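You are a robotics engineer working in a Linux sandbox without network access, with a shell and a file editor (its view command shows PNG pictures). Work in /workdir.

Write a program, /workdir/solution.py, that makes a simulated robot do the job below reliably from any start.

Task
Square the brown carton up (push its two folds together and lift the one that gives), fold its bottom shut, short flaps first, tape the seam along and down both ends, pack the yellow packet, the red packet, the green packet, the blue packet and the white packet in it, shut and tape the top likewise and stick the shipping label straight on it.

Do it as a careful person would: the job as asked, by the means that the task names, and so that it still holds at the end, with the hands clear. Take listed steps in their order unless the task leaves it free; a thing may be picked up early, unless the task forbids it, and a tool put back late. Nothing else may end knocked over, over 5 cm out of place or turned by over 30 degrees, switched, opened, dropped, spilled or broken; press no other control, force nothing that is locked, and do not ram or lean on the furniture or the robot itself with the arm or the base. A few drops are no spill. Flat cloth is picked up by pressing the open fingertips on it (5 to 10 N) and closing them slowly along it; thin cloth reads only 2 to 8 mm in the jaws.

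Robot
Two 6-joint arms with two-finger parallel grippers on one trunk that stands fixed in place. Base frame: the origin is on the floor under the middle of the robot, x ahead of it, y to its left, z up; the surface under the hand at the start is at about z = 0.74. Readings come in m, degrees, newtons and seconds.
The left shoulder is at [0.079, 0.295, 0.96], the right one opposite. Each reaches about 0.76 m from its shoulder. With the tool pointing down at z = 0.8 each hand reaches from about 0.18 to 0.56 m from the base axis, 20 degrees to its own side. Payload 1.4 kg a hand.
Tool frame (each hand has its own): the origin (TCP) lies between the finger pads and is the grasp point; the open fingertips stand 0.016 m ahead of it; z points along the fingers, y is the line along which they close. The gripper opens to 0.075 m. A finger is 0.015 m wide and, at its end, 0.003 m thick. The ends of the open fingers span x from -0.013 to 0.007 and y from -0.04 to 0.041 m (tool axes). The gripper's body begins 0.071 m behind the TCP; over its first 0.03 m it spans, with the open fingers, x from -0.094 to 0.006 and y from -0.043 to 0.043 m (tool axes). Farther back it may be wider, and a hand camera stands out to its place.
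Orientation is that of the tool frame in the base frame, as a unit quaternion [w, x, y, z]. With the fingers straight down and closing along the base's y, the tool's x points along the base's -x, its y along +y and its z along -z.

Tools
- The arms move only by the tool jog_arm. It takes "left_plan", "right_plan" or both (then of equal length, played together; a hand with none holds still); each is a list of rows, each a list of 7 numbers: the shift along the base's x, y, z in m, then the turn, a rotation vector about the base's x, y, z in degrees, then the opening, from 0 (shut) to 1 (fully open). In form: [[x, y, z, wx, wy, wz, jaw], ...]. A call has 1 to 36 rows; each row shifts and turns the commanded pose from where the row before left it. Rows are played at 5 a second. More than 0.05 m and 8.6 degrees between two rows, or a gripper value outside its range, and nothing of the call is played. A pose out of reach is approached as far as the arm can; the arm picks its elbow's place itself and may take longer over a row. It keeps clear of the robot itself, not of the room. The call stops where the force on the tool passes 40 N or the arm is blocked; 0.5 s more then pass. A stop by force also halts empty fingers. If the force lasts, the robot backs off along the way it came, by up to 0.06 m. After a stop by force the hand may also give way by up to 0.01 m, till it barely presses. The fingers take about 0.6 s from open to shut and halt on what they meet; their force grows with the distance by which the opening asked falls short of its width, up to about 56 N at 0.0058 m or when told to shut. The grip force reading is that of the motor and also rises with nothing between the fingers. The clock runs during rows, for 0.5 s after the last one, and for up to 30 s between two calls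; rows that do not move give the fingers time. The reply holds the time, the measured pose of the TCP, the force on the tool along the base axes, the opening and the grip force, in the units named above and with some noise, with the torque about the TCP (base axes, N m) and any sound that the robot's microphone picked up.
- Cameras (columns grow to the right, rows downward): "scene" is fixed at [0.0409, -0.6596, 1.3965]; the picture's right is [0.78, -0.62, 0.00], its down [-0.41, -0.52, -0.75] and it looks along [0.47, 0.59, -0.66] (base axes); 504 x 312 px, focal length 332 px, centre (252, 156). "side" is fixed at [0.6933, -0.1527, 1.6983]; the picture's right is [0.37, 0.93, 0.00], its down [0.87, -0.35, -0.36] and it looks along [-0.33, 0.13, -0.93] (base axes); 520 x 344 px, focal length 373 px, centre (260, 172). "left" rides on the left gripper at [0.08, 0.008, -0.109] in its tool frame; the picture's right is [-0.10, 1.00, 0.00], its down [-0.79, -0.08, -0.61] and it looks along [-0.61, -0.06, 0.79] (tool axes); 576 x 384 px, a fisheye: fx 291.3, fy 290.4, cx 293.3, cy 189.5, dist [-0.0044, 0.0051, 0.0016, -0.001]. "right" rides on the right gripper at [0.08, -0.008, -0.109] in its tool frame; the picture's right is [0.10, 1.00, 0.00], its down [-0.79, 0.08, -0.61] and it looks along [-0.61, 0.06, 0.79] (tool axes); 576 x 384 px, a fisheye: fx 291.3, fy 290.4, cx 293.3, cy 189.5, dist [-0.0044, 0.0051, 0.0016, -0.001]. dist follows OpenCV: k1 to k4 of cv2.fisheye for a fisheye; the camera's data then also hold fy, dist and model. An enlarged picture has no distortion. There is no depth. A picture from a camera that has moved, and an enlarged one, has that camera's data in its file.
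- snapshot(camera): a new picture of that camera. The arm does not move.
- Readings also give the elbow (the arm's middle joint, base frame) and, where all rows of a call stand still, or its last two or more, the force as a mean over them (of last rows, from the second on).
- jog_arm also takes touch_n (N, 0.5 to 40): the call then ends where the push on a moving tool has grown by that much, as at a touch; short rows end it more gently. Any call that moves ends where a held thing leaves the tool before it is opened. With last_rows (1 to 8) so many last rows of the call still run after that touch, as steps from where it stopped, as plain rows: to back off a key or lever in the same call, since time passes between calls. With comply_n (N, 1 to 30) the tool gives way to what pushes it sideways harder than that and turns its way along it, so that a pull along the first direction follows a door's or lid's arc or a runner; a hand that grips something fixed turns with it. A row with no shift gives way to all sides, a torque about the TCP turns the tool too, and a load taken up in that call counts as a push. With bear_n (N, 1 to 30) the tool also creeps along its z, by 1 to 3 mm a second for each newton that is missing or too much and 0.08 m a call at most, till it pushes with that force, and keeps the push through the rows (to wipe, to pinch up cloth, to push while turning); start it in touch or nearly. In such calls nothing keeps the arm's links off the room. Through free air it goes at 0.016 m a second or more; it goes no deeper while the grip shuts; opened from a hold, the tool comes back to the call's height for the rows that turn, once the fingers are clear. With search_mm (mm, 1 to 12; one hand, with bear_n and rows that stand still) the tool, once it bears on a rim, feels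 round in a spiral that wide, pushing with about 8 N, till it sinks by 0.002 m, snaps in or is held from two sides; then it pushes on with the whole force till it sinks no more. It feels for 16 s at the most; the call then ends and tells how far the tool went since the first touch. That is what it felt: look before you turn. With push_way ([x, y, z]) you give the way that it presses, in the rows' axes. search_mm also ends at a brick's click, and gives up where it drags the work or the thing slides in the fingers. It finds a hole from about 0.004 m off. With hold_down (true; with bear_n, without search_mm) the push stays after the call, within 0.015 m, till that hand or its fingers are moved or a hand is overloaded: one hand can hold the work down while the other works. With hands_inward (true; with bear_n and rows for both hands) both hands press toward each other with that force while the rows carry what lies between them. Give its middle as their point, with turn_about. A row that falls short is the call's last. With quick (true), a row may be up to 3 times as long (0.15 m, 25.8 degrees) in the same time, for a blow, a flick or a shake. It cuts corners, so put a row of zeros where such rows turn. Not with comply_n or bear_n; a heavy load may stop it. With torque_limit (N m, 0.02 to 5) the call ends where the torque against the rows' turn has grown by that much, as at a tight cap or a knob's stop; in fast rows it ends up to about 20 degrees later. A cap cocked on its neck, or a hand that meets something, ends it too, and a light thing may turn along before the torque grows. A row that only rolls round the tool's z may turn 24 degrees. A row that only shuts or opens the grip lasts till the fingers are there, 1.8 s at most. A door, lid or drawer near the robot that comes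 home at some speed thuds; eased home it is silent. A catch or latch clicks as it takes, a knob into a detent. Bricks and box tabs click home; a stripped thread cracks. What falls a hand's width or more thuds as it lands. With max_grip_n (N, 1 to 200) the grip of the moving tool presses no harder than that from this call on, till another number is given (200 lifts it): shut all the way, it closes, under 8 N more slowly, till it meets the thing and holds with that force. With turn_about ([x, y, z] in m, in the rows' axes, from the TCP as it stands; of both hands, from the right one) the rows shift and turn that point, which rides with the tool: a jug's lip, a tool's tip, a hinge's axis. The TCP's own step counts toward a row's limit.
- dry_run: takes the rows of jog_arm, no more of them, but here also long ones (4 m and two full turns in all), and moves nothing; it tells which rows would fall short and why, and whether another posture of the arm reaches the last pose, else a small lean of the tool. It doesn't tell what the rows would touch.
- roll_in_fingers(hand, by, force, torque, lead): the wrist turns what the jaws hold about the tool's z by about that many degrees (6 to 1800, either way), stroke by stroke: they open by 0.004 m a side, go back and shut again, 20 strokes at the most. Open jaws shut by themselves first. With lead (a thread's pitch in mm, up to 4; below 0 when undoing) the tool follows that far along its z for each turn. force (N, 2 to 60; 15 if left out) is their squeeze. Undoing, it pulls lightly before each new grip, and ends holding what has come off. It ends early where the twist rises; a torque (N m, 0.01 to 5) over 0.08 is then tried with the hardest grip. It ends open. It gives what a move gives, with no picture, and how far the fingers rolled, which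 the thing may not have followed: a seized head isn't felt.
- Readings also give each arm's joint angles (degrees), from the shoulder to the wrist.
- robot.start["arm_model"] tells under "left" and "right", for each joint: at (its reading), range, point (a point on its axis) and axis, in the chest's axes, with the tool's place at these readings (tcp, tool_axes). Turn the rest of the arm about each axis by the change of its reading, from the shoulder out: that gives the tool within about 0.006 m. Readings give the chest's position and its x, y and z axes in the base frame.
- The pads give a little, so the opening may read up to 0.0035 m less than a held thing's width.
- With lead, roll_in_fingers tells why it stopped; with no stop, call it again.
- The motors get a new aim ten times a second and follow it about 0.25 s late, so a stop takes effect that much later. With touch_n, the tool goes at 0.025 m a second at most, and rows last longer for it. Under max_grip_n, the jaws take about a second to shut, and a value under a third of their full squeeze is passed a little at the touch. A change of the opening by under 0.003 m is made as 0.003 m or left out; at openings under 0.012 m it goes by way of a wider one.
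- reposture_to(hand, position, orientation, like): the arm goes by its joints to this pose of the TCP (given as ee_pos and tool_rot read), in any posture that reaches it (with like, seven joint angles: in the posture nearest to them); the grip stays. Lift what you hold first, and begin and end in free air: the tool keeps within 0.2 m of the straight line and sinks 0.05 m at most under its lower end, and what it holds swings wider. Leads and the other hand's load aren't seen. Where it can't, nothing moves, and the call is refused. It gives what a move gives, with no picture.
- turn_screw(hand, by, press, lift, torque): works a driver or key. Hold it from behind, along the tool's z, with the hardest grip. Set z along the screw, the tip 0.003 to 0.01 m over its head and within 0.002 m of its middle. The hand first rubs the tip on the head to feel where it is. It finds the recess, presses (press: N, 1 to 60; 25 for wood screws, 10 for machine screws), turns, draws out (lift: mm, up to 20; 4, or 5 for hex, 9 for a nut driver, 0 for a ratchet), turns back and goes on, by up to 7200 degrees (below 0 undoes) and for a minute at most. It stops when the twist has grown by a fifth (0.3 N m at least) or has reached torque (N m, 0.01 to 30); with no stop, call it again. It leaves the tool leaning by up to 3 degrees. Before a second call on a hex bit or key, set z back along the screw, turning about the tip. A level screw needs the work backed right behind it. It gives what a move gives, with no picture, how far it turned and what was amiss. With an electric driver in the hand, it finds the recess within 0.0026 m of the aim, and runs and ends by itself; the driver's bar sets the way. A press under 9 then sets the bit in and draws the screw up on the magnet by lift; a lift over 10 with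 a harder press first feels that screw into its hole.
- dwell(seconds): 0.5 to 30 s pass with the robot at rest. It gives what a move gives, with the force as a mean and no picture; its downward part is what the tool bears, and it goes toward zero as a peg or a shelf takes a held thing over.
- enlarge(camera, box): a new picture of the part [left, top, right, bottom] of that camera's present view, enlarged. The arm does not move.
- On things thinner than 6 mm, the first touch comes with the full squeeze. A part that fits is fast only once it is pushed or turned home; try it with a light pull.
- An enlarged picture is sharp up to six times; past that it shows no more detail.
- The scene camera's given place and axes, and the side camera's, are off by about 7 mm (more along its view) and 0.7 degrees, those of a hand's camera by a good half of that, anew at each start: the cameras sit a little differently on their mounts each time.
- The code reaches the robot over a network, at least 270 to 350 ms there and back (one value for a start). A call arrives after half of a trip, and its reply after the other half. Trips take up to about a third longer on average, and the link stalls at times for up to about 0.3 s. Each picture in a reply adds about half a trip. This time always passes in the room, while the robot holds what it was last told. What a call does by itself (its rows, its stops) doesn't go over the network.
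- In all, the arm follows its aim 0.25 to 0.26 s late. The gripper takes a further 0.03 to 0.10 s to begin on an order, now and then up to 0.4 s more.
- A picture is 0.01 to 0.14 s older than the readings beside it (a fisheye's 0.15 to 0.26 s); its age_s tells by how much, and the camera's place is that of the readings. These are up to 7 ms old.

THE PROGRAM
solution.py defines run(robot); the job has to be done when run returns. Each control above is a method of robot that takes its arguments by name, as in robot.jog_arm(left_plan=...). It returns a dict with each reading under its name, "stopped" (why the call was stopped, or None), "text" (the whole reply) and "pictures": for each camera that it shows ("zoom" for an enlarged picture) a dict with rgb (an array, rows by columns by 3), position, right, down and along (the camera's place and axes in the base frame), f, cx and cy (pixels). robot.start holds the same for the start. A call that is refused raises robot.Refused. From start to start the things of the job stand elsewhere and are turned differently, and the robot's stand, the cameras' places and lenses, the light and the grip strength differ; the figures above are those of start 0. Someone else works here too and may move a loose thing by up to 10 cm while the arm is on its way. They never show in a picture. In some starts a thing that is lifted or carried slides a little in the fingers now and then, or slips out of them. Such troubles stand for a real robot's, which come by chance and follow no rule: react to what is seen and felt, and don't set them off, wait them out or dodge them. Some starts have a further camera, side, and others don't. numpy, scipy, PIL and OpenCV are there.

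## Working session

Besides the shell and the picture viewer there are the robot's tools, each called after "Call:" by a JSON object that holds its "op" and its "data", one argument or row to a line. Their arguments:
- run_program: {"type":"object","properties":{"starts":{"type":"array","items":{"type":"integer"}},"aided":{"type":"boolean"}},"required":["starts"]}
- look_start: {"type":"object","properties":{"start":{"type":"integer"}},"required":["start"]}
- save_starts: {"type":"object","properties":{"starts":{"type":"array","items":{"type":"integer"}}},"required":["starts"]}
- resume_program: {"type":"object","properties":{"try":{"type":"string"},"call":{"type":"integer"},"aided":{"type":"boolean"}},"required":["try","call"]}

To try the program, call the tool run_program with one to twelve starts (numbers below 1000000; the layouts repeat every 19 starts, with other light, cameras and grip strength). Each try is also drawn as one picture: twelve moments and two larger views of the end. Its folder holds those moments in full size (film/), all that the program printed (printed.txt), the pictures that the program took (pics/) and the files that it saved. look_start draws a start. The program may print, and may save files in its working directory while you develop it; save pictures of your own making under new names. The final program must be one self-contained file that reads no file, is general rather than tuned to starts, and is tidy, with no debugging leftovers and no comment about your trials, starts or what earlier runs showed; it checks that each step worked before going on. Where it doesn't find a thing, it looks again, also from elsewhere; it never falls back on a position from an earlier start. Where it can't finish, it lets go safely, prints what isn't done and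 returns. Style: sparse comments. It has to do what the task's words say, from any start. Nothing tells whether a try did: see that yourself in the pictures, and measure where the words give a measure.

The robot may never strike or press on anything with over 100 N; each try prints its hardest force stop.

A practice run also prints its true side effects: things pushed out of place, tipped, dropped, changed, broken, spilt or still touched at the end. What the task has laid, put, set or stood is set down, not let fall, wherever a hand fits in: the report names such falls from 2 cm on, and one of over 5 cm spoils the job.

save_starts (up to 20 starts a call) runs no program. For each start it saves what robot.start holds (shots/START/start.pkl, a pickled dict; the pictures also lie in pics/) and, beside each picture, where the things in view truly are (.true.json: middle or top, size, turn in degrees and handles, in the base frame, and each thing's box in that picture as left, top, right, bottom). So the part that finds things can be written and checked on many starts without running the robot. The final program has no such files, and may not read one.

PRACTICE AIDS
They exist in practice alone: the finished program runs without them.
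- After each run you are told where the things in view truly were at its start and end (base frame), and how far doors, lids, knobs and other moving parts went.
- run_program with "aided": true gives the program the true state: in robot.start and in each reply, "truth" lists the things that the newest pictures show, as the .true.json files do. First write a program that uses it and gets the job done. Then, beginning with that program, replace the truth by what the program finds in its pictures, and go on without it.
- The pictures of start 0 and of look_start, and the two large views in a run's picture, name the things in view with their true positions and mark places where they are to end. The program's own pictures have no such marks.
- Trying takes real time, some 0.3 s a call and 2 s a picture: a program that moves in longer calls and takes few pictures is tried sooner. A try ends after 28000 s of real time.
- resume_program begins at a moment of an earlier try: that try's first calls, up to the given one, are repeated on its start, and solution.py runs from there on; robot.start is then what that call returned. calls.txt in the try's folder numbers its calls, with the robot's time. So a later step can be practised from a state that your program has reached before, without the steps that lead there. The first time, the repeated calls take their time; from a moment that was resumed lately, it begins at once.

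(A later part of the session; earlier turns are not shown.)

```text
truly, at the start (base frame, m): brown carton middle [0.366, -0.123, 0.742], turned -99.0 degrees; yellow packet middle [0.327, 0.085, 0.757], turned 3.0 degrees; brown carton inside top [0.322, -0.116, 0.828], turned -99.0 degrees; red packet middle [0.303, 0.182, 0.757], turned 53.0 degrees; green packet middle [0.449, 0.051, 0.757], turned 174.0 degrees; blue packet middle [0.423, 0.161, 0.757], turned -93.0 degrees; white packet middle [0.573, -0.182, 0.757], turned 64.0 degrees; shipping label middle [0.63, 0.108, 0.815], turned -70.0 degrees; brown carton left bottom flap middle [0.283, -0.074, 0.749], turned to 0.0 degrees (shut 90.0, open 0.0); brown carton front bottom flap middle [0.273, -0.108, 0.742], turned to 0.0 degrees (shut 90.0, open 0.0); brown carton left wall middle [0.372, -0.088, 0.749], turned to 2.0 degrees (shut 90.0, open 0.0); brown carton back bottom flap middle [0.247, -0.276, 0.752], turned to 0.0 degrees (shut 90.0, open 0.0); brown carton left top flap middle [0.46, -0.102, 0.749], turned to 0.0 degrees (shut 90.0, open 0.0); brown carton front top flap middle [0.459, -0.137, 0.742], turned to 0.0 degrees (shut 90.0, open 0.0); brown carton back wall middle [0.34, -0.291, 0.752], turned to 178.0 degrees (shut 90.0, open 0.0); brown carton right bottom flap middle [0.246, -0.311, 0.745], turned to -0.0 degrees (shut 90.0, open 0.0)
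truly, at the end (base frame, m): brown carton middle [0.342, -0.229, 0.876], turned -35.0 degrees; yellow packet middle [0.327, 0.085, 0.757], turned 3.0 degrees; brown carton inside top [0.392, -0.158, 0.921], turned -35.0 degrees; red packet middle [0.303, 0.182, 0.757], turned 53.0 degrees; green packet middle [0.502, 0.157, 0.757], turned -101.0 degrees; blue packet middle [0.423, 0.161, 0.757], turned -93.0 degrees; white packet middle [0.276, 0.283, 0.757], turned -140.0 degrees; shipping label middle [0.63, 0.108, 0.815], turned -70.0 degrees; brown carton left bottom flap middle [0.303, -0.097, 0.966], turned to 1.4 degrees (shut 90.0, open 0.0); brown carton front bottom flap middle [0.342, -0.229, 0.97], turned to 0.1 degrees (shut 90.0, open 0.0); brown carton right bottom flap middle [0.498, -0.233, 0.966], turned to 6.3 degrees (shut 90.0, open 0.0); brown carton left wall middle [0.302, -0.096, 0.876], turned to 81.2 degrees (shut 90.0, open 0.0); brown carton back bottom flap middle [0.462, -0.102, 0.97], turned to -1.4 degrees (shut 90.0, open 0.0); brown carton right wall middle [0.502, -0.236, 0.876], turned to 81.2 degrees (shut 90.0, open 0.0); brown carton left top flap middle [0.303, -0.096, 0.787], turned to 0.8 degrees (shut 90.0, open 0.0); brown carton back wall middle [0.462, -0.103, 0.876], turned to 98.8 degrees (shut 90.0, open 0.0)
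truly, parts that move: brown carton left bottom flap turns from 90 (shut) to 0 (open) degrees: 0 at the start, 0 to 5.1 on the way, 1.4 at the end; brown carton front bottom flap turns from 90 (shut) to 0 (open) degrees: 0 at the start, 0 to 0.2 on the way, 0.1 at the end; brown carton left wall turns from 90 (shut) to 0 (open) degrees: 2 at the start, 2 to 135 on the way, 81.2 at the end; brown carton back bottom flap turns from 90 (shut) to 0 (open) degrees: 0 at the start, -8.4 to 1.3 on the way, -1.4 at the end; brown carton left top flap turns from 90 (shut) to 0 (open) degrees: 0 at the start, 0 to 1.4 on the way, 0.8 at the end; brown carton front top flap turns from 90 (shut) to 0 (open) degrees: 0 at the start, -1.3 to 1.4 on the way, 1 at the end; brown carton back wall turns from 90 (shut) to 0 (open) degrees: 178 at the start, 45 to 178 on the way, 98.8 at the end; brown carton right bottom flap turns from 90 (shut) to 0 (open) degrees: -0 at the start, -0 to 16.6 on the way, 6.3 at the end

start 15: the program ran to its end; ended at 350 s after 146 calls; force stops 0; side effects: none; picture: runs/098_start15/film.png
truly, at the start (base frame, m): brown carton middle [0.329, -0.232, 0.742], turned -90.0 degrees; yellow packet middle [0.262, -0.025, 0.757], turned -30.0 degrees; brown carton inside top [0.284, -0.232, 0.828], turned -90.0 degrees; red packet middle [0.251, 0.091, 0.757], turned 23.0 degrees; green packet middle [0.4, -0.004, 0.757], turned 168.0 degrees; blue packet middle [0.362, 0.136, 0.757], turned -102.0 degrees; white packet middle [0.517, -0.177, 0.757], turned 84.0 degrees; shipping label middle [0.577, 0.002, 0.815], turned -72.0 degrees; brown carton left wall middle [0.328, -0.197, 0.749], turned to 2.0 degrees (shut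 90.0, open 0.0); brown carton left bottom flap middle [0.239, -0.197, 0.749], turned to 0.0 degrees (shut 90.0, open 0.0); brown carton front bottom flap middle [0.235, -0.232, 0.742], turned to 0.0 degrees (shut 90.0, open 0.0); guide bush middle [0.443, 0.41, 0.749], turned -90.0 degrees; brown carton left top flap middle [0.418, -0.196, 0.749], turned to 0.0 degrees (shut 90.0, open 0.0); plunger middle [0.443, 0.48, 0.786], turned -90.0 degrees; black pommel middle [0.443, 0.348, 0.754], turned 180.0 degrees; brown carton front top flap middle [0.423, -0.231, 0.742], turned to 0.0 degrees (shut 90.0, open 0.0)
truly, at the end (base frame, m): yellow packet middle [0.253, 0.197, 0.757], turned 59.0 degrees; brown carton inside top [0.284, -0.232, 0.828], turned -90.0 degrees; red packet middle [0.251, 0.091, 0.757], turned 23.0 degrees; green packet middle [0.429, 0.073, 0.757], turned -120.0 degrees; blue packet middle [0.362, 0.136, 0.757], turned -102.0 degrees; white packet middle [0.297, -0.18, 0.767], turned -179.0 degrees; shipping label middle [0.577, 0.002, 0.815], turned -72.0 degrees; brown carton back bottom flap middle [0.236, -0.402, 0.752], turned to 0.0 degrees (shut 90.0, open 0.0); brown carton right bottom flap middle [0.24, -0.437, 0.745], turned to -0.0 degrees (shut 90.0, open 0.0); brown carton left bottom flap middle [0.238, -0.197, 0.748], turned to 0.2 degrees (shut 90.0, open 0.0); brown carton left wall middle [0.328, -0.197, 0.749], turned to 2.0 degrees (shut 90.0, open 0.0); brown carton front bottom flap middle [0.235, -0.232, 0.742], turned to 0.0 degrees (shut 90.0, open 0.0); brown carton back wall middle [0.33, -0.402, 0.752], turned to 178.0 degrees (shut 90.0, open 0.0); brown carton right wall middle [0.33, -0.437, 0.745], turned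 to 2.0 degrees (shut 90.0, open 0.0); brown carton left top flap middle [0.418, -0.196, 0.749], turned to 0.0 degrees (shut 90.0, open 0.0); brown carton front top flap middle [0.422, -0.231, 0.742], turned to 0.0 degrees (shut 90.0, open 0.0)
truly, parts that move: brown carton left wall turns from 90 (shut) to 0 (open) degrees: 2 at the start, 2 to 2 on the way, 2 at the end; brown carton left bottom flap turns from 90 (shut) to 0 (open) degrees: 0 at the start, 0 to 0.2 on the way, 0.2 at the end; brown carton front bottom flap turns from 90 (shut) to 0 (open) degrees: 0 at the start, 0 to 0 on the way, 0 at the end; brown carton left top flap turns from 90 (shut) to 0 (open) degrees: 0 at the start, 0 to 0 on the way, 0 at the end; brown carton front top flap turns from 90 (shut) to 0 (open) degrees: 0 at the start, 0 to 0 on the way, 0 at the end; brown carton right bottom flap turns from 90 (shut) to 0 (open) degrees: -0 at the start, -0 to -0 on the way, -0 at the end; brown carton back bottom flap turns from 90 (shut) to 0 (open) degrees: 0 at the start, 0 to 0 on the way, 0 at the end; brown carton back wall turns from 90 (shut) to 0 (open) degrees: 178 at the start, 178 to 178 on the way, 178 at the end

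start 16: the program ran to its end; ended at 414 s after 153 calls; force stops 3, the hardest at 52 N; side effects: none; picture: runs/098_start16/film.png
truly, at the start (base frame, m): brown carton middle [0.301, -0.116, 0.742], turned -65.0 degrees; yellow packet middle [0.259, 0.123, 0.757], turned -2.0 degrees; brown carton inside top [0.26, -0.134, 0.828], turned -65.0 degrees; red packet middle [0.226, 0.236, 0.757], turned -145.0 degrees; green packet middle [0.46, 0.092, 0.757], turned 57.0 degrees; blue packet middle [0.396, 0.19, 0.757], turned -5.0 degrees; white packet middle [0.518, -0.087, 0.757], turned -99.0 degrees; shipping label middle [0.571, 0.088, 0.815], turned -75.0 degrees; brown carton left wall middle [0.286, -0.084, 0.749], turned to 2.0 degrees (shut 90.0, open 0.0); brown carton left top flap middle [0.367, -0.046, 0.749], turned to 0.0 degrees (shut 90.0, open 0.0); brown carton front top flap middle [0.386, -0.076, 0.742], turned to 0.0 degrees (shut 90.0, open 0.0); brown carton left bottom flap middle [0.204, -0.122, 0.749], turned to 0.0 degrees (shut 90.0, open 0.0); brown carton front bottom flap middle [0.215, -0.155, 0.742], turned to 0.0 degrees (shut 90.0, open 0.0); brown carton back wall middle [0.372, -0.27, 0.752], turned to 178.0 degrees (shut 90.0, open 0.0); brown carton back top flap middle [0.457, -0.23, 0.752], turned to 0.0 degrees (shut 90.0, open 0.0); brown carton back bottom flap middle [0.287, -0.309, 0.752], turned to 0.0 degrees (shut 90.0, open 0.0)
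truly, at the end (base frame, m): brown carton middle [0.307, -0.174, 0.876], turned -23.0 degrees; yellow packet middle [0.259, 0.123, 0.757], turned -2.0 degrees; brown carton inside top [0.341, -0.094, 0.921], turned -23.0 degrees; red packet middle [0.226, 0.236, 0.757], turned -145.0 degrees; green packet middle [0.461, 0.095, 0.757], turned 59.0 degrees; white packet middle [0.498, 0.227, 0.757], turned -100.0 degrees; shipping label middle [0.571, 0.088, 0.815], turned -75.0 degrees; brown carton left bottom flap middle [0.257, -0.065, 0.966], turned to 1.3 degrees (shut 90.0, open 0.0); brown carton back bottom flap middle [0.43, -0.051, 0.97], turned to -1.0 degrees (shut 90.0, open 0.0); brown carton front bottom flap middle [0.308, -0.173, 0.97], turned to 1.0 degrees (shut 90.0, open 0.0); brown carton right bottom flap middle [0.48, -0.16, 0.966], turned to 1.5 degrees (shut 90.0, open 0.0); brown carton left wall middle [0.257, -0.065, 0.876], turned to 67.4 degrees (shut 90.0, open 0.0); brown carton back wall middle [0.43, -0.051, 0.876], turned to 112.6 degrees (shut 90.0, open 0.0); brown carton right wall middle [0.481, -0.16, 0.876], turned to 67.4 degrees (shut 90.0, open 0.0); brown carton left top flap middle [0.257, -0.065, 0.787], turned to -0.0 degrees (shut 90.0, open 0.0); brown carton back top flap middle [0.43, -0.052, 0.783], turned to 0.9 degrees (shut 90.0, open 0.0)
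truly, parts that move: brown carton left wall turns from 90 (shut) to 0 (open) degrees: 2 at the start, 2 to 135 on the way, 67.4 at the end; brown carton left top flap turns from 90 (shut) to 0 (open) degrees: 0 at the start, 0 to 0 on the way, -0 at the end; brown carton front top flap turns from 90 (shut) to 0 (open) degrees: 0 at the start, -0.5 to 1.5 on the way, 1.3 at the end; brown carton left bottom flap turns from 90 (shut) to 0 (open) degrees: 0 at the start, 0 to 6.2 on the way, 1.3 at the end; brown carton front bottom flap turns from 90 (shut) to 0 (open) degrees: 0 at the start, 0 to 1 on the way, 1 at the end; brown carton back wall turns from 90 (shut) to 0 (open) degrees: 178 at the start, 45 to 178 on the way, 112.6 at the end; brown carton back top flap turns from 90 (shut) to 0 (open) degrees: 0 at the start, 0 to 0.9 on the way, 0.9 at the end; brown carton back bottom flap turns from 90 (shut) to 0 (open) degrees: 0 at the start, -8.3 to 1.2 on the way, -1 at the end

start 17: the program ran to its end; ended at 589 s after 239 calls; force stops 0; side effects: none; picture: runs/098_start17/film.png
truly, at the start (base frame, m): brown carton middle [0.349, -0.051, 0.742], turned -87.0 degrees; yellow packet middle [0.306, 0.162, 0.757], turned 61.0 degrees; brown carton inside top [0.305, -0.053, 0.828], turned -87.0 degrees; red packet middle [0.373, 0.295, 0.757], turned -109.0 degrees; green packet middle [0.449, 0.156, 0.757], turned 49.0 degrees; blue packet middle [0.499, 0.285, 0.757], turned 161.0 degrees; white packet middle [0.55, 0.057, 0.757], turned -98.0 degrees; shipping label middle [0.622, 0.228, 0.815], turned -95.0 degrees; brown carton left bottom flap middle [0.258, -0.02, 0.749], turned to 0.0 degrees (shut 90.0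, open 0.0); brown carton front bottom flap middle [0.256, -0.055, 0.742], turned to 0.0 degrees (shut 90.0, open 0.0); brown carton left wall middle [0.348, -0.016, 0.749], turned to 2.0 degrees (shut 90.0, open 0.0); brown carton left top flap middle [0.438, -0.012, 0.749], turned to 0.0 degrees (shut 90.0, open 0.0); brown carton front top flap middle [0.443, -0.047, 0.742], turned to 0.0 degrees (shut 90.0, open 0.0); brown carton back bottom flap middle [0.264, -0.225, 0.752], turned to 0.0 degrees (shut 90.0, open 0.0); brown carton back wall middle [0.357, -0.221, 0.752], turned to 178.0 degrees (shut 90.0, open 0.0); brown carton right bottom flap middle [0.269, -0.26, 0.745], turned to -0.0 degrees (shut 90.0, open 0.0)
truly, at the end (base frame, m): brown carton middle [0.314, -0.228, 0.876], turned -17.0 degrees; yellow packet middle [0.306, 0.162, 0.757], turned 61.0 degrees; brown carton inside top [0.339, -0.145, 0.921], turned -17.0 degrees; red packet middle [0.373, 0.295, 0.757], turned -109.0 degrees; green packet middle [0.454, 0.171, 0.757], turned 159.0 degrees; blue packet middle [0.499, 0.285, 0.757], turned 161.0 degrees; white packet middle [0.552, 0.096, 0.757], turned 40.0 degrees; shipping label middle [0.622, 0.228, 0.815], turned -95.0 degrees; brown carton back bottom flap middle [0.43, -0.099, 0.97], turned to -1.4 degrees (shut 90.0, open 0.0); brown carton front bottom flap middle [0.313, -0.229, 0.97], turned to -0.7 degrees (shut 90.0, open 0.0); brown carton left bottom flap middle [0.256, -0.128, 0.966], turned to 0.9 degrees (shut 90.0, open 0.0); brown carton back wall middle [0.43, -0.1, 0.876], turned to 115.9 degrees (shut 90.0, open 0.0); brown carton right bottom flap middle [0.484, -0.197, 0.966], turned to 6.4 degrees (shut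 90.0, open 0.0); brown carton left wall middle [0.256, -0.128, 0.876], turned to 64.1 degrees (shut 90.0, open 0.0); brown carton right wall middle [0.488, -0.2, 0.876], turned to 64.1 degrees (shut 90.0, open 0.0); brown carton back top flap middle [0.43, -0.099, 0.783], turned to -0.8 degrees (shut 90.0, open 0.0)
truly, parts that move: brown carton left bottom flap turns from 90 (shut) to 0 (open) degrees: 0 at the start, 0 to 1.5 on the way, 0.9 at the end; brown carton front bottom flap turns from 90 (shut) to 0 (open) degrees: 0 at the start, -1.4 to 0.1 on the way, -0.7 at the end; brown carton left wall turns from 90 (shut) to 0 (open) degrees: 2 at the start, 2 to 135 on the way, 64.1 at the end; brown carton left top flap turns from 90 (shut) to 0 (open) degrees: 0 at the start, -0.8 to 0.1 on the way, -0.8 at the end; brown carton front top flap turns from 90 (shut) to 0 (open) degrees: 0 at the start, 0 to 1.5 on the way, 1.1 at the end; brown carton back bottom flap turns from 90 (shut) to 0 (open) degrees: 0 at the start, -8.5 to 1.6 on the way, -1.4 at the end; brown carton back wall turns from 90 (shut) to 0 (open) degrees: 178 at the start, 45 to 178 on the way, 115.9 at the end; brown carton right bottom flap turns from 90 (shut) to 0 (open) degrees: -0 at the start, -0 to 16.5 on the way, 6.4 at the end

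start 18: the program ran to its end; ended at 236 s after 99 calls; force stops 0; side effects: ct white was dropped, not set down; white packet was let fall 8 cm into its place; picture: runs/098_start18/film.png
truly, at the start (base frame, m): brown carton middle [0.505, -0.23, 0.742], turned -90.0 degrees; yellow packet middle [0.405, -0.02, 0.757], turned 0.0 degrees; brown carton inside top [0.46, -0.23, 0.828], turned -90.0 degrees; red packet middle [0.377, 0.146, 0.757], turned -15.0 degrees; green packet middle [0.555, -0.051, 0.757], turned -146.0 degrees; blue packet middle [0.58, 0.108, 0.757], turned -74.0 degrees; white packet middle [0.69, -0.145, 0.757], turned -88.0 degrees; shipping label middle [0.7, 0.015, 0.815], turned -90.0 degrees; brown carton left bottom flap middle [0.415, -0.195, 0.749], turned to 0.0 degrees (shut 90.0, open 0.0); brown carton front bottom flap middle [0.411, -0.23, 0.742], turned to 0.0 degrees (shut 90.0, open 0.0); plunger middle [0.593, 0.48, 0.786], turned -90.0 degrees; guide bush middle [0.593, 0.41, 0.749], turned -90.0 degrees; black pommel middle [0.593, 0.348, 0.754], turned 180.0 degrees; brown carton left wall middle [0.505, -0.195, 0.749], turned to 2.0 degrees (shut 90.0, open 0.0); brown carton back bottom flap middle [0.411, -0.4, 0.752], turned to 0.0 degrees (shut 90.0, open 0.0); plunger middle [0.673, 0.48, 0.786], turned -90.0 degrees
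truly, at the end (base frame, m): brown carton middle [0.505, -0.233, 0.742], turned -90.0 degrees; yellow packet middle [0.454, 0.067, 0.757], turned -9.0 degrees; brown carton inside top [0.46, -0.233, 0.828], turned -90.0 degrees; red packet middle [0.377, 0.146, 0.757], turned -15.0 degrees; green packet middle [0.485, 0.165, 0.757], turned 100.0 degrees; blue packet middle [0.58, 0.108, 0.757], turned -74.0 degrees; white packet middle [0.474, -0.052, 0.757], turned 144.0 degrees; shipping label middle [0.7, 0.015, 0.815], turned -90.0 degrees; brown carton left bottom flap middle [0.415, -0.198, 0.749], turned to 0.0 degrees (shut 90.0, open 0.0); brown carton left wall middle [0.505, -0.198, 0.749], turned to 2.0 degrees (shut 90.0, open 0.0); brown carton front bottom flap middle [0.411, -0.233, 0.742], turned to 0.0 degrees (shut 90.0, open 0.0); brown carton left top flap middle [0.595, -0.198, 0.749], turned to 0.0 degrees (shut 90.0, open 0.0); brown carton front top flap middle [0.599, -0.233, 0.742], turned to 0.0 degrees (shut 90.0, open 0.0); brown carton back bottom flap middle [0.412, -0.403, 0.752], turned to 0.0 degrees (shut 90.0, open 0.0); brown carton back wall middle [0.505, -0.403, 0.752], turned to 178.0 degrees (shut 90.0, open 0.0); label feeder middle [0.726, 0.015, 0.777], turned -90.0 degrees
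truly, parts that move: brown carton left bottom flap turns from 90 (shut) to 0 (open) degrees: 0 at the start, 0 to 0 on the way, 0 at the end; brown carton front bottom flap turns from 90 (shut) to 0 (open) degrees: 0 at the start, 0 to 0 on the way, 0 at the end; brown carton left wall turns from 90 (shut) to 0 (open) degrees: 2 at the start, 2 to 2 on the way, 2 at the end; brown carton back bottom flap turns from 90 (shut) to 0 (open) degrees: 0 at the start, 0 to 0 on the way, 0 at the end; brown carton back wall turns from 90 (shut) to 0 (open) degrees: 178 at the start, 178 to 178 on the way, 178 at the end; brown carton back top flap turns from 90 (shut) to 0 (open) degrees: 0 at the start, 0 to 0 on the way, -0 at the end; brown carton left top flap turns from 90 (shut) to 0 (open) degrees: 0 at the start, 0 to 0 on the way, 0 at the end; brown carton front top flap turns from 90 (shut) to 0 (open) degrees: 0 at the start, 0 to 0 on the way, 0 at the end

start 0: the program ran to its end; ended at 510 s after 188 calls; force stops 3, the hardest at 48 N; side effects: none; picture: runs/098_start0/film.png
truly, at the start (base frame, m): brown carton middle [0.377, -0.099, 0.742], turned -89.0 degrees; yellow packet middle [0.328, 0.108, 0.757], turned 93.0 degrees; brown carton inside top [0.332, -0.1, 0.828], turned -89.0 degrees; red packet middle [0.227, 0.166, 0.757], turned 83.0 degrees; green packet middle [0.424, 0.13, 0.757], turned -78.0 degrees; blue packet middle [0.408, 0.246, 0.757], turned 23.0 degrees; white packet middle [0.558, 0.033, 0.757], turned -92.0 degrees; shipping label middle [0.582, 0.194, 0.815], turned -97.0 degrees; brown carton left bottom flap middle [0.286, -0.066, 0.749], turned to 0.0 degrees (shut 90.0, open 0.0);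 brown carton front bottom flap middle [0.283, -0.101, 0.742], turned to 0.0 degrees (shut 90.0, open 0.0); brown carton left wall middle [0.376, -0.064, 0.749], turned to 2.0 degrees (shut 90.0, open 0.0); brown carton back bottom flap middle [0.286, -0.271, 0.752], turned to 0.0 degrees (shut 90.0, open 0.0); brown carton left top flap middle [0.466, -0.062, 0.749], turned to 0.0 degrees (shut 90.0, open 0.0); label feeder middle [0.608, 0.191, 0.777], turned -97.0 degrees; brown carton front top flap middle [0.471, -0.097, 0.742], turned to 0.0 degrees (shut 90.0, open 0.0); brown carton back wall middle [0.38, -0.269, 0.752], turned to 178.0 degrees (shut 90.0, open 0.0)
truly, at the end (base frame, m): brown carton middle [0.345, -0.209, 0.876], turned -26.0 degrees; yellow packet middle [0.328, 0.108, 0.757], turned 93.0 degrees; brown carton inside top [0.383, -0.131, 0.921], turned -26.0 degrees; red packet middle [0.227, 0.166, 0.757], turned 83.0 degrees; green packet middle [0.43, 0.147, 0.757], turned -140.0 degrees; blue packet middle [0.408, 0.246, 0.757], turned 23.0 degrees; white packet middle [0.484, 0.318, 0.757], turned -21.0 degrees; shipping label middle [0.582, 0.194, 0.815], turned -97.0 degrees; brown carton front bottom flap middle [0.345, -0.209, 0.97], turned to -0.0 degrees (shut 90.0, open 0.0); brown carton back bottom flap middle [0.473, -0.09, 0.97], turned to -1.3 degrees (shut 90.0, open 0.0); brown carton right bottom flap middle [0.516, -0.202, 0.966], turned to 4.6 degrees (shut 90.0, open 0.0); brown carton left bottom flap middle [0.3, -0.097, 0.966], turned to 1.4 degrees (shut 90.0, open 0.0); brown carton back wall middle [0.473, -0.091, 0.876], turned to 111.9 degrees (shut 90.0, open 0.0); brown carton right wall middle [0.518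, -0.204, 0.876], turned to 68.1 degrees (shut 90.0, open 0.0); brown carton left wall middle [0.3, -0.096, 0.876], turned to 68.1 degrees (shut 90.0, open 0.0); brown carton front top flap middle [0.345, -0.208, 0.783], turned to 1.3 degrees (shut 90.0, open 0.0)
truly, parts that move: brown carton left bottom flap turns from 90 (shut) to 0 (open) degrees: 0 at the start, 0 to 4.5 on the way, 1.4 at the end; brown carton front bottom flap turns from 90 (shut) to 0 (open) degrees: 0 at the start, 0 to 0.2 on the way, -0 at the end; brown carton left wall turns from 90 (shut) to 0 (open) degrees: 2 at the start, 2 to 135 on the way, 68.1 at the end; brown carton back bottom flap turns from 90 (shut) to 0 (open) degrees: 0 at the start, -7.8 to 1.9 on the way, -1.3 at the end; brown carton left top flap turns from 90 (shut) to 0 (open) degrees: 0 at the start, 0 to 0.7 on the way, 0.6 at the end; brown carton front top flap turns from 90 (shut) to 0 (open) degrees: 0 at the start, 0 to 1.5 on the way, 1.3 at the end; brown carton back wall turns from 90 (shut) to 0 (open) degrees: 178 at the start, 45 to 178 on the way, 111.9 at the end; brown carton back top flap turns from 90 (shut) to 0 (open) degrees: 0 at the start, 0 to 0.7 on the way, 0.7 at the end

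start 2: the program ran to its end; ended at 615 s after 256 calls; force stops 0; side effects: none; picture: runs/098_start2/film.png
truly, at the start (base frame, m): brown carton middle [0.405, -0.08, 0.742], turned -90.0 degrees; yellow packet middle [0.305, 0.13, 0.757], turned 0.0 degrees; brown carton inside top [0.36, -0.08, 0.828], turned -90.0 degrees; red packet middle [0.31, 0.275, 0.757], turned 36.0 degrees; green packet middle [0.452, 0.084, 0.757], turned 176.0 degrees; blue packet middle [0.477, 0.249, 0.757], turned -111.0 degrees; white packet middle [0.594, -0.065, 0.757], turned 83.0 degrees; shipping label middle [0.6, 0.165, 0.815], turned -90.0 degrees; red tape gun middle [0.418, -0.467, 0.769], turned 4.0 degrees; brown carton right bottom flap middle [0.315, -0.285, 0.745], turned to -0.0 degrees (shut 90.0, open 0.0); brown carton back bottom flap middle [0.311, -0.25, 0.752], turned to 0.0 degrees (shut 90.0, open 0.0); brown carton back wall middle [0.405, -0.25, 0.752], turned to 178.0 degrees (shut 90.0, open 0.0); brown carton back top flap middle [0.499, -0.25, 0.752], turned to 0.0 degrees (shut 90.0, open 0.0); brown carton left bottom flap middle [0.315, -0.045, 0.749], turned to 0.0 degrees (shut 90.0, open 0.0); brown carton left wall middle [0.405, -0.045, 0.749], turned to 2.0 degrees (shut 90.0, open 0.0); label feeder middle [0.626, 0.165, 0.777], turned -90.0 degrees
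truly, at the end (base frame, m): brown carton middle [0.296, -0.285, 0.876], turned -13.0 degrees; yellow packet middle [0.305, 0.13, 0.757], turned 0.0 degrees; brown carton inside top [0.315, -0.2, 0.921], turned -13.0 degrees; red packet middle [0.31, 0.275, 0.757], turned 36.0 degrees; green packet middle [0.428, 0.145, 0.757], turned 180.0 degrees; blue packet middle [0.477, 0.249, 0.757], turned -111.0 degrees; white packet middle [0.398, 0.319, 0.757], turned -80.0 degrees; shipping label middle [0.6, 0.165, 0.815], turned -90.0 degrees; brown carton front bottom flap middle [0.296, -0.284, 0.97], turned to 0.8 degrees (shut 90.0, open 0.0); brown carton left bottom flap middle [0.231, -0.189, 0.966], turned to 0.4 degrees (shut 90.0, open 0.0); brown carton back bottom flap middle [0.404, -0.148, 0.97], turned to -1.5 degrees (shut 90.0, open 0.0); brown carton right bottom flap middle [0.464, -0.241, 0.966], turned to 7.4 degrees (shut 90.0, open 0.0); brown carton left wall middle [0.231, -0.189, 0.876], turned to 63.9 degrees (shut 90.0, open 0.0); brown carton back wall middle [0.403, -0.149, 0.876], turned to 116.1 degrees (shut 90.0, open 0.0); brown carton right wall middle [0.468, -0.244, 0.876], turned to 63.9 degrees (shut 90.0, open 0.0); brown carton front top flap middle [0.296, -0.285, 0.783], turned to -0.0 degrees (shut 90.0, open 0.0)
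truly, parts that move: brown carton right bottom flap turns from 90 (shut) to 0 (open) degrees: -0 at the start, -0 to 16.3 on the way, 7.4 at the end; brown carton back bottom flap turns from 90 (shut) to 0 (open) degrees: 0 at the start, -8.1 to 1.2 on the way, -1.5 at the end; brown carton back wall turns from 90 (shut) to 0 (open) degrees: 178 at the start, 45 to 178 on the way, 116.1 at the end; brown carton back top flap turns from 90 (shut) to 0 (open) degrees: 0 at the start, -0.9 to 0.1 on the way, -0.9 at the end; brown carton left bottom flap turns from 90 (shut) to 0 (open) degrees: 0 at the start, 0 to 1.6 on the way, 0.4 at the end; brown carton left wall turns from 90 (shut) to 0 (open) degrees: 2 at the start, 2 to 135 on the way, 63.9 at the end; brown carton front bottom flap turns from 90 (shut) to 0 (open) degrees: 0 at the start, -1 to 1.4 on the way, 0.8 at the end; brown carton left top flap turns from 90 (shut) to 0 (open) degrees: 0 at the start, 0 to 1.1 on the way, 0.9 at the end

start 7: the program ran to its end; ended at 636 s after 272 calls; force stops 0; side effects: ct carton left is still touched; picture: runs/098_start7/film.png
truly, at the start (base frame, m): brown carton middle [0.281, -0.166, 0.742], turned -94.0 degrees; yellow packet middle [0.199, 0.052, 0.757], turned 10.0 degrees; brown carton inside top [0.236, -0.163, 0.828], turned -94.0 degrees; red packet middle [0.342, 0.185, 0.757], turned 63.0 degrees; green packet middle [0.321, 0.049, 0.757], turned 26.0 degrees; blue packet middle [0.206, 0.214, 0.757], turned -143.0 degrees; white packet middle [0.481, -0.099, 0.757], turned -91.0 degrees; shipping label middle [0.53, 0.044, 0.815], turned -59.0 degrees; brown carton left wall middle [0.283, -0.131, 0.749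], turned to 2.0 degrees (shut 90.0, open 0.0); brown carton left top flap middle [0.373, -0.137, 0.749], turned to 0.0 degrees (shut 90.0, open 0.0); brown carton left bottom flap middle [0.193, -0.124, 0.749], turned to 0.0 degrees (shut 90.0, open 0.0); brown carton front top flap middle [0.374, -0.172, 0.742], turned to 0.0 degrees (shut 90.0, open 0.0); brown carton front bottom flap middle [0.187, -0.159, 0.742], turned to 0.0 degrees (shut 90.0, open 0.0); brown carton back wall middle [0.269, -0.335, 0.752], turned to 178.0 degrees (shut 90.0, open 0.0); brown carton back top flap middle [0.362, -0.342, 0.752], turned to 0.0 degrees (shut 90.0, open 0.0); label feeder middle [0.552, 0.058, 0.777], turned -59.0 degrees
truly, at the end (base frame, m): brown carton middle [0.271, -0.189, 0.874], turned -23.0 degrees; yellow packet middle [0.199, 0.052, 0.757], turned 10.0 degrees; brown carton inside top [0.3, -0.119, 0.935], turned -23.0 degrees; red packet middle [0.342, 0.185, 0.757], turned 63.0 degrees; green packet middle [0.321, 0.049, 0.757], turned 26.0 degrees; blue packet middle [0.206, 0.214, 0.757], turned -143.0 degrees; white packet middle [0.412, 0.129, 0.757], turned -101.0 degrees; shipping label middle [0.53, 0.044, 0.815], turned -59.0 degrees; brown carton front bottom flap middle [0.263, -0.207, 0.965], turned to -1.2 degrees (shut 90.0, open 0.0); brown carton back bottom flap middle [0.371, -0.074, 1.0], turned to -1.5 degrees (shut 90.0, open 0.0); brown carton right bottom flap middle [0.422, -0.182, 0.978], turned to 12.5 degrees (shut 90.0, open 0.0); brown carton left bottom flap middle [0.209, -0.095, 0.978], turned to 7.0 degrees (shut 90.0, open 0.0); brown carton back wall middle [0.378, -0.057, 0.908], turned to 106.7 degrees (shut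 90.0, open 0.0); brown carton right wall middle [0.437, -0.171, 0.891], turned to 73.3 degrees (shut 90.0, open 0.0); brown carton left wall middle [0.212, -0.075, 0.891], turned to 73.3 degrees (shut 90.0, open 0.0); brown carton back top flap middle [0.386, -0.039, 0.816], turned to -0.4 degrees (shut 90.0, open 0.0)
truly, parts that move: brown carton left wall turns from 90 (shut) to 0 (open) degrees: 2 at the start, 2 to 135 on the way, 73.3 at the end; brown carton left top flap turns from 90 (shut) to 0 (open) degrees: 0 at the start, -1.5 to 1.1 on the way, -0.2 at the end; brown carton left bottom flap turns from 90 (shut) to 0 (open) degrees: 0 at the start, 0 to 11.9 on the way, 7 at the end; brown carton front top flap turns from 90 (shut) to 0 (open) degrees: 0 at the start, 0 to 1.5 on the way, 1.2 at the end; brown carton front bottom flap turns from 90 (shut) to 0 (open) degrees: 0 at the start, -1.6 to 0.2 on the way, -1.2 at the end; brown carton back wall turns from 90 (shut) to 0 (open) degrees: 178 at the start, 45 to 178 on the way, 106.7 at the end; brown carton back top flap turns from 90 (shut) to 0 (open) degrees: 0 at the start, -0.9 to 0.2 on the way, -0.4 at the end; brown carton back bottom flap turns from 90 (shut) to 0 (open) degrees: 0 at the start, -7.9 to 3.2 on the way, -1.5 at the end
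```

```bash
cd /workdir; for d in runs/098_*; do echo $d; grep -E '!!|STOPPED|Error|== step 18' $d/log.txt | cut -c1-220; done
```

```text
runs/098_start0
!! TROUBLE folding the bottom : stopped in row 21 (right hand): the force on the tool passed its limit at 48 N (the readings are from after the stop); the commanded pose is now the measured one ['fold:73', 'fold_flaps:43
!! TROUBLE folding the bottom : stopped in row 21 (right hand): the force on the tool passed its limit at 48 N (the readings are from after the stop); the commanded pose is now the measured one ['fold:73', 'fold_flaps:43
!! TROUBLE folding the bottom : stopped in row 20 (left hand): the force on the tool passed its limit at 45 N (the readings are from after the stop); the commanded pose is now the measured one ['fold:73', 'fold_flaps:431
STOPPED at step 5
runs/098_start11
!! TROUBLE looking round : the label is nowhere to be seen ['look_round:27', 'survey:111', 'hunt:188'] call 64
!! TROUBLE making room : the white packet has moved ['make_room:52', 'clear_away:131', 'move:107', 'pick:62', 'require:26'] call 150
!! TROUBLE making room : the white packet cannot be moved ['make_room:52', 'clear_away:134'] call 158
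!! TROUBLE making room : the white packet cannot be moved ['make_room:52', 'clear_away:134'] call 166
STOPPED at step 2
runs/098_start12
!! TROUBLE folding the bottom : the fingers missed the flap ['fold:73', 'fold_flaps:433', 'fold_near:382', 'pinch_corner:366', 'require:26'] call 136
!! TROUBLE packing the red packet : stopped in row 11 (left hand): the held thing left the tool; the commanded pose is now the measured one ['pack:81', 'pack:158', 'move:108', 'set_down:78', 'travel:226', 'play:113'] cal
!! TROUBLE packing the white packet : stopped in row 3 (right hand): the held thing left the tool; the commanded pose is now the measured one ['pack:81', 'pack:161', 'pick:73', 'move:118', 'play:113'] call 420
!! in recover the left hand finds no place to look from
!! TROUBLE packing the white packet : there was no place to hand the white packet over ['pack:81', 'pack:159', 'make_room:189'] call 423
!! in recover the left hand finds no place to look from
!! TROUBLE packing the white packet : there was no place to hand the white packet over ['pack:81', 'pack:159', 'make_room:189'] call 427
!! in recover the left hand finds no place to look from
STOPPED at step 13
runs/098_start13
!! TROUBLE folding the bottom : the fingers missed the flap ['fold:73', 'fold_flaps:433', 'fold_near:382', 'pinch_corner:366', 'require:26'] call 155
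!! TROUBLE taping the bottom : the tape does not take on the left end ['seal:78', 'tape:354', 'require:26'] call 248
!! TROUBLE taping the bottom : the tape does not take on the seam ['seal:78', 'tape:344', 'require:26'] call 281
!! in recover no free way for the right hand
!! TROUBLE taping the bottom : no free way for the right hand ['seal:78', 'tape:335', 'take:224', 'travel:215'] call 284
!! in recover no free way for the right hand
STOPPED at step 6
runs/098_start14
!! TROUBLE making room : the white packet is not in the fingers ['make_room:52', 'clear_away:131', 'fetch:118', 'move:107', 'pick:70'] call 71
!! TROUBLE folding the bottom : the carton slid away from the fingers ['fold:73', 'fold_flaps:431', 'fold_ends:361', 'require:26'] call 180
!! TROUBLE folding the bottom : right hand out of reach, approached as far as the arm can: row 2 (row 2: joint 4 at its end (1 is at the shoulder); short by 0.037 m and 5.0 degrees) ['fold:69', 'place_for:258', 'see_cart
!! TROUBLE folding the bottom : the carton is in no place to tape it ['fold:69', 'place_for:259'] call 258
STOPPED at step 5
runs/098_start15
!! TROUBLE making room : stopped in row 7 (left hand): the held thing left the tool; the commanded pose is now the measured one ['make_room:52', 'clear_away:131', 'move:108', 'set_down:78', 'travel:226', 'play:113'] call
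!! TROUBLE making room : the white is not where it was ['make_room:52', 'clear_away:131', 'move:107', 'pick:61', 'check:169'] call 116
!! TROUBLE making room : the white packet has moved ['make_room:52', 'clear_away:131', 'move:107', 'pick:62', 'require:26'] call 136
STOPPED at step 2
runs/098_start16
!! TROUBLE folding the bottom : stopped in row 21 (right hand): the force on the tool passed its limit at 47 N (the readings are from after the stop); the commanded pose is now the measured one ['fold:73', 'fold_flaps:43
!! TROUBLE folding the bottom : stopped in row 21 (right hand): the force on the tool passed its limit at 52 N (the readings are from after the stop); the commanded pose is now the measured one ['fold:73', 'fold_flaps:43
!! TROUBLE folding the bottom : stopped in row 21 (right hand): the force on the tool passed its limit at 44 N (the readings are from after the stop); the commanded pose is now the measured one ['fold:73', 'fold_flaps:43
STOPPED at step 5
runs/098_start17
!! TROUBLE folding the bottom : the carton is not as expected ['fold:73', 'fold_flaps:431', 'fold_ends:361', 'see_carton:221'] call 145
!! in recover the carton is not as expected
!! TROUBLE folding the bottom : the carton is not as expected ['fold:73', 'fold_flaps:431', 'fold_ends:361', 'see_carton:221'] call 183
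!! in recover the carton is not as expected
!! TROUBLE folding the bottom : the carton is not as expected ['fold:73', 'fold_flaps:431', 'fold_ends:361', 'see_carton:221'] call 221
!! in recover the carton is not as expected
STOPPED at step 5
runs/098_start18
!! TROUBLE making room : the yellow packet is not in the fingers ['make_room:52', 'clear_away:131', 'move:107', 'pick:70'] call 61
!! TROUBLE making room : stopped in row 25 (right hand): the held thing left the tool; the commanded pose is now the measured one ['make_room:52', 'clear_away:131', 'fetch:118', 'move:108', 'set_down:78', 'travel:226', '
!! in recover the left hand finds no place to look from
!! TROUBLE making room : the white packet cannot be moved ['make_room:52', 'clear_away:134'] call 93
!! in recover the left hand finds no place to look from
STOPPED at step 2
runs/098_start2
!! TROUBLE folding the bottom : the carton is not as expected ['fold:73', 'fold_flaps:431', 'fold_ends:361', 'see_carton:221'] call 162
!! in recover the carton is not as expected
!! TROUBLE folding the bottom : the carton is not as expected ['fold:73', 'fold_flaps:431', 'fold_ends:361', 'see_carton:221'] call 200
!! in recover the carton is not as expected
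!! TROUBLE folding the bottom : the carton is not as expected ['fold:73', 'fold_flaps:431', 'fold_ends:361', 'see_carton:221'] call 238
!! in recover the carton is not as expected
STOPPED at step 5
runs/098_start7
!! TROUBLE squaring the carton : the carton is not as expected ['square:182', 'place_for:258', 'see_carton:221'] call 90
!! TROUBLE folding the bottom : the carton is not as expected ['fold:73', 'fold_flaps:431', 'fold_ends:361', 'see_carton:221'] call 166
!! in recover the carton is not as expected
!! TROUBLE folding the bottom : the carton is not as expected ['fold:73', 'fold_flaps:431', 'fold_ends:361', 'see_carton:221'] call 204
!! TROUBLE folding the bottom : the carton is not as expected ['fold:73', 'fold_flaps:431', 'fold_ends:361', 'see_carton:221'] call 254
!! in recover the carton is not as expected
STOPPED at step 5
```

```bash
cd /workdir
cat lc; ./lc runs/098_start0 'step 4' 40 200; echo; ./lc runs/098_start2 'step 4' 16 200; echo; ./lc runs/098_start12 'step 4' 24 200
```

```text
#!/bin/bash
# lc [run] [from] [n]: compact log
d=$(/workdir/last); [ -n "$1" ] && [ "$1" != . ] && d=$(ls -d /workdir/runs/$1*|head -1)
awk "/${2:-.}/,0" $d/log.txt | sed "s/[bflr]B=90 \?//g;s/bW=92 //;s/[lr]W=88 \?//g;s/'size.*'yaw'/yaw/;s/tilt90 //;s/ cpu0\..//;s/  */ /g" | cut -c1-${4:-210} | head -${3:-90}

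ls: cannot access '/workdir/runs/runs/098_start0*': No such file or directory
awk: fatal: cannot open file `/log.txt' for reading: No such file or directory
ls: cannot access '/workdir/runs/runs/098_start2*': No such file or directory
awk: fatal: cannot open file `/log.txt' for reading: No such file or directory
ls: cannot access '/workdir/runs/runs/098_start12*': No such file or directory
awk: fatal: cannot open file `/log.txt' for reading: No such file or directory
```

```bash
cd /workdir; ls runs/098_start2 | head -60; ls old; git -C /workdir log 2>/dev/null | head -3; grep -n "def fold_ends" -A22 runs/095_start1/*.py 2>/dev/null | head -5; ls runs/095_start1 | grep -v "fit\|see"
```

```text
calls.txt
film
film.png
fit113.jpg
fit113.pkl
fit126.jpg
fit126.pkl
fit137.jpg
fit137.pkl
fit154.jpg
fit154.pkl
fit158.jpg
fit158.pkl
fit162.jpg
fit162.pkl
fit170.jpg
fit170.pkl
fit174.jpg
fit174.pkl
fit178.jpg
fit178.pkl
fit192.jpg
fit192.pkl
fit196.jpg
fit196.pkl
fit200.jpg
fit200.pkl
fit208.jpg
fit208.pkl
fit212.jpg
fit212.pkl
fit216.jpg
fit216.pkl
fit230.jpg
fit230.pkl
fit234.jpg
fit234.pkl
fit238.jpg
fit238.pkl
fit246.jpg
fit246.pkl
fit250.jpg
fit250.pkl
fit254.jpg
fit254.pkl
fit43.jpg
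fit43.pkl
fit99.jpg
fit99.pkl
log.txt
pics
printed.txt
see43.pkl
see49.pkl
see65.pkl
see75.pkl
see85.pkl
solution.py
step_0.jpg
step_1.jpg
arm.py
geo.py
calls.txt
film
film.png
log.txt
pics
printed.txt
solution.py
step_0.jpg
step_1.jpg
step_2.jpg
step_3.jpg
step_4.jpg
step_5.jpg
step_trouble133.jpg
step_trouble171.jpg
step_trouble182.jpg
```

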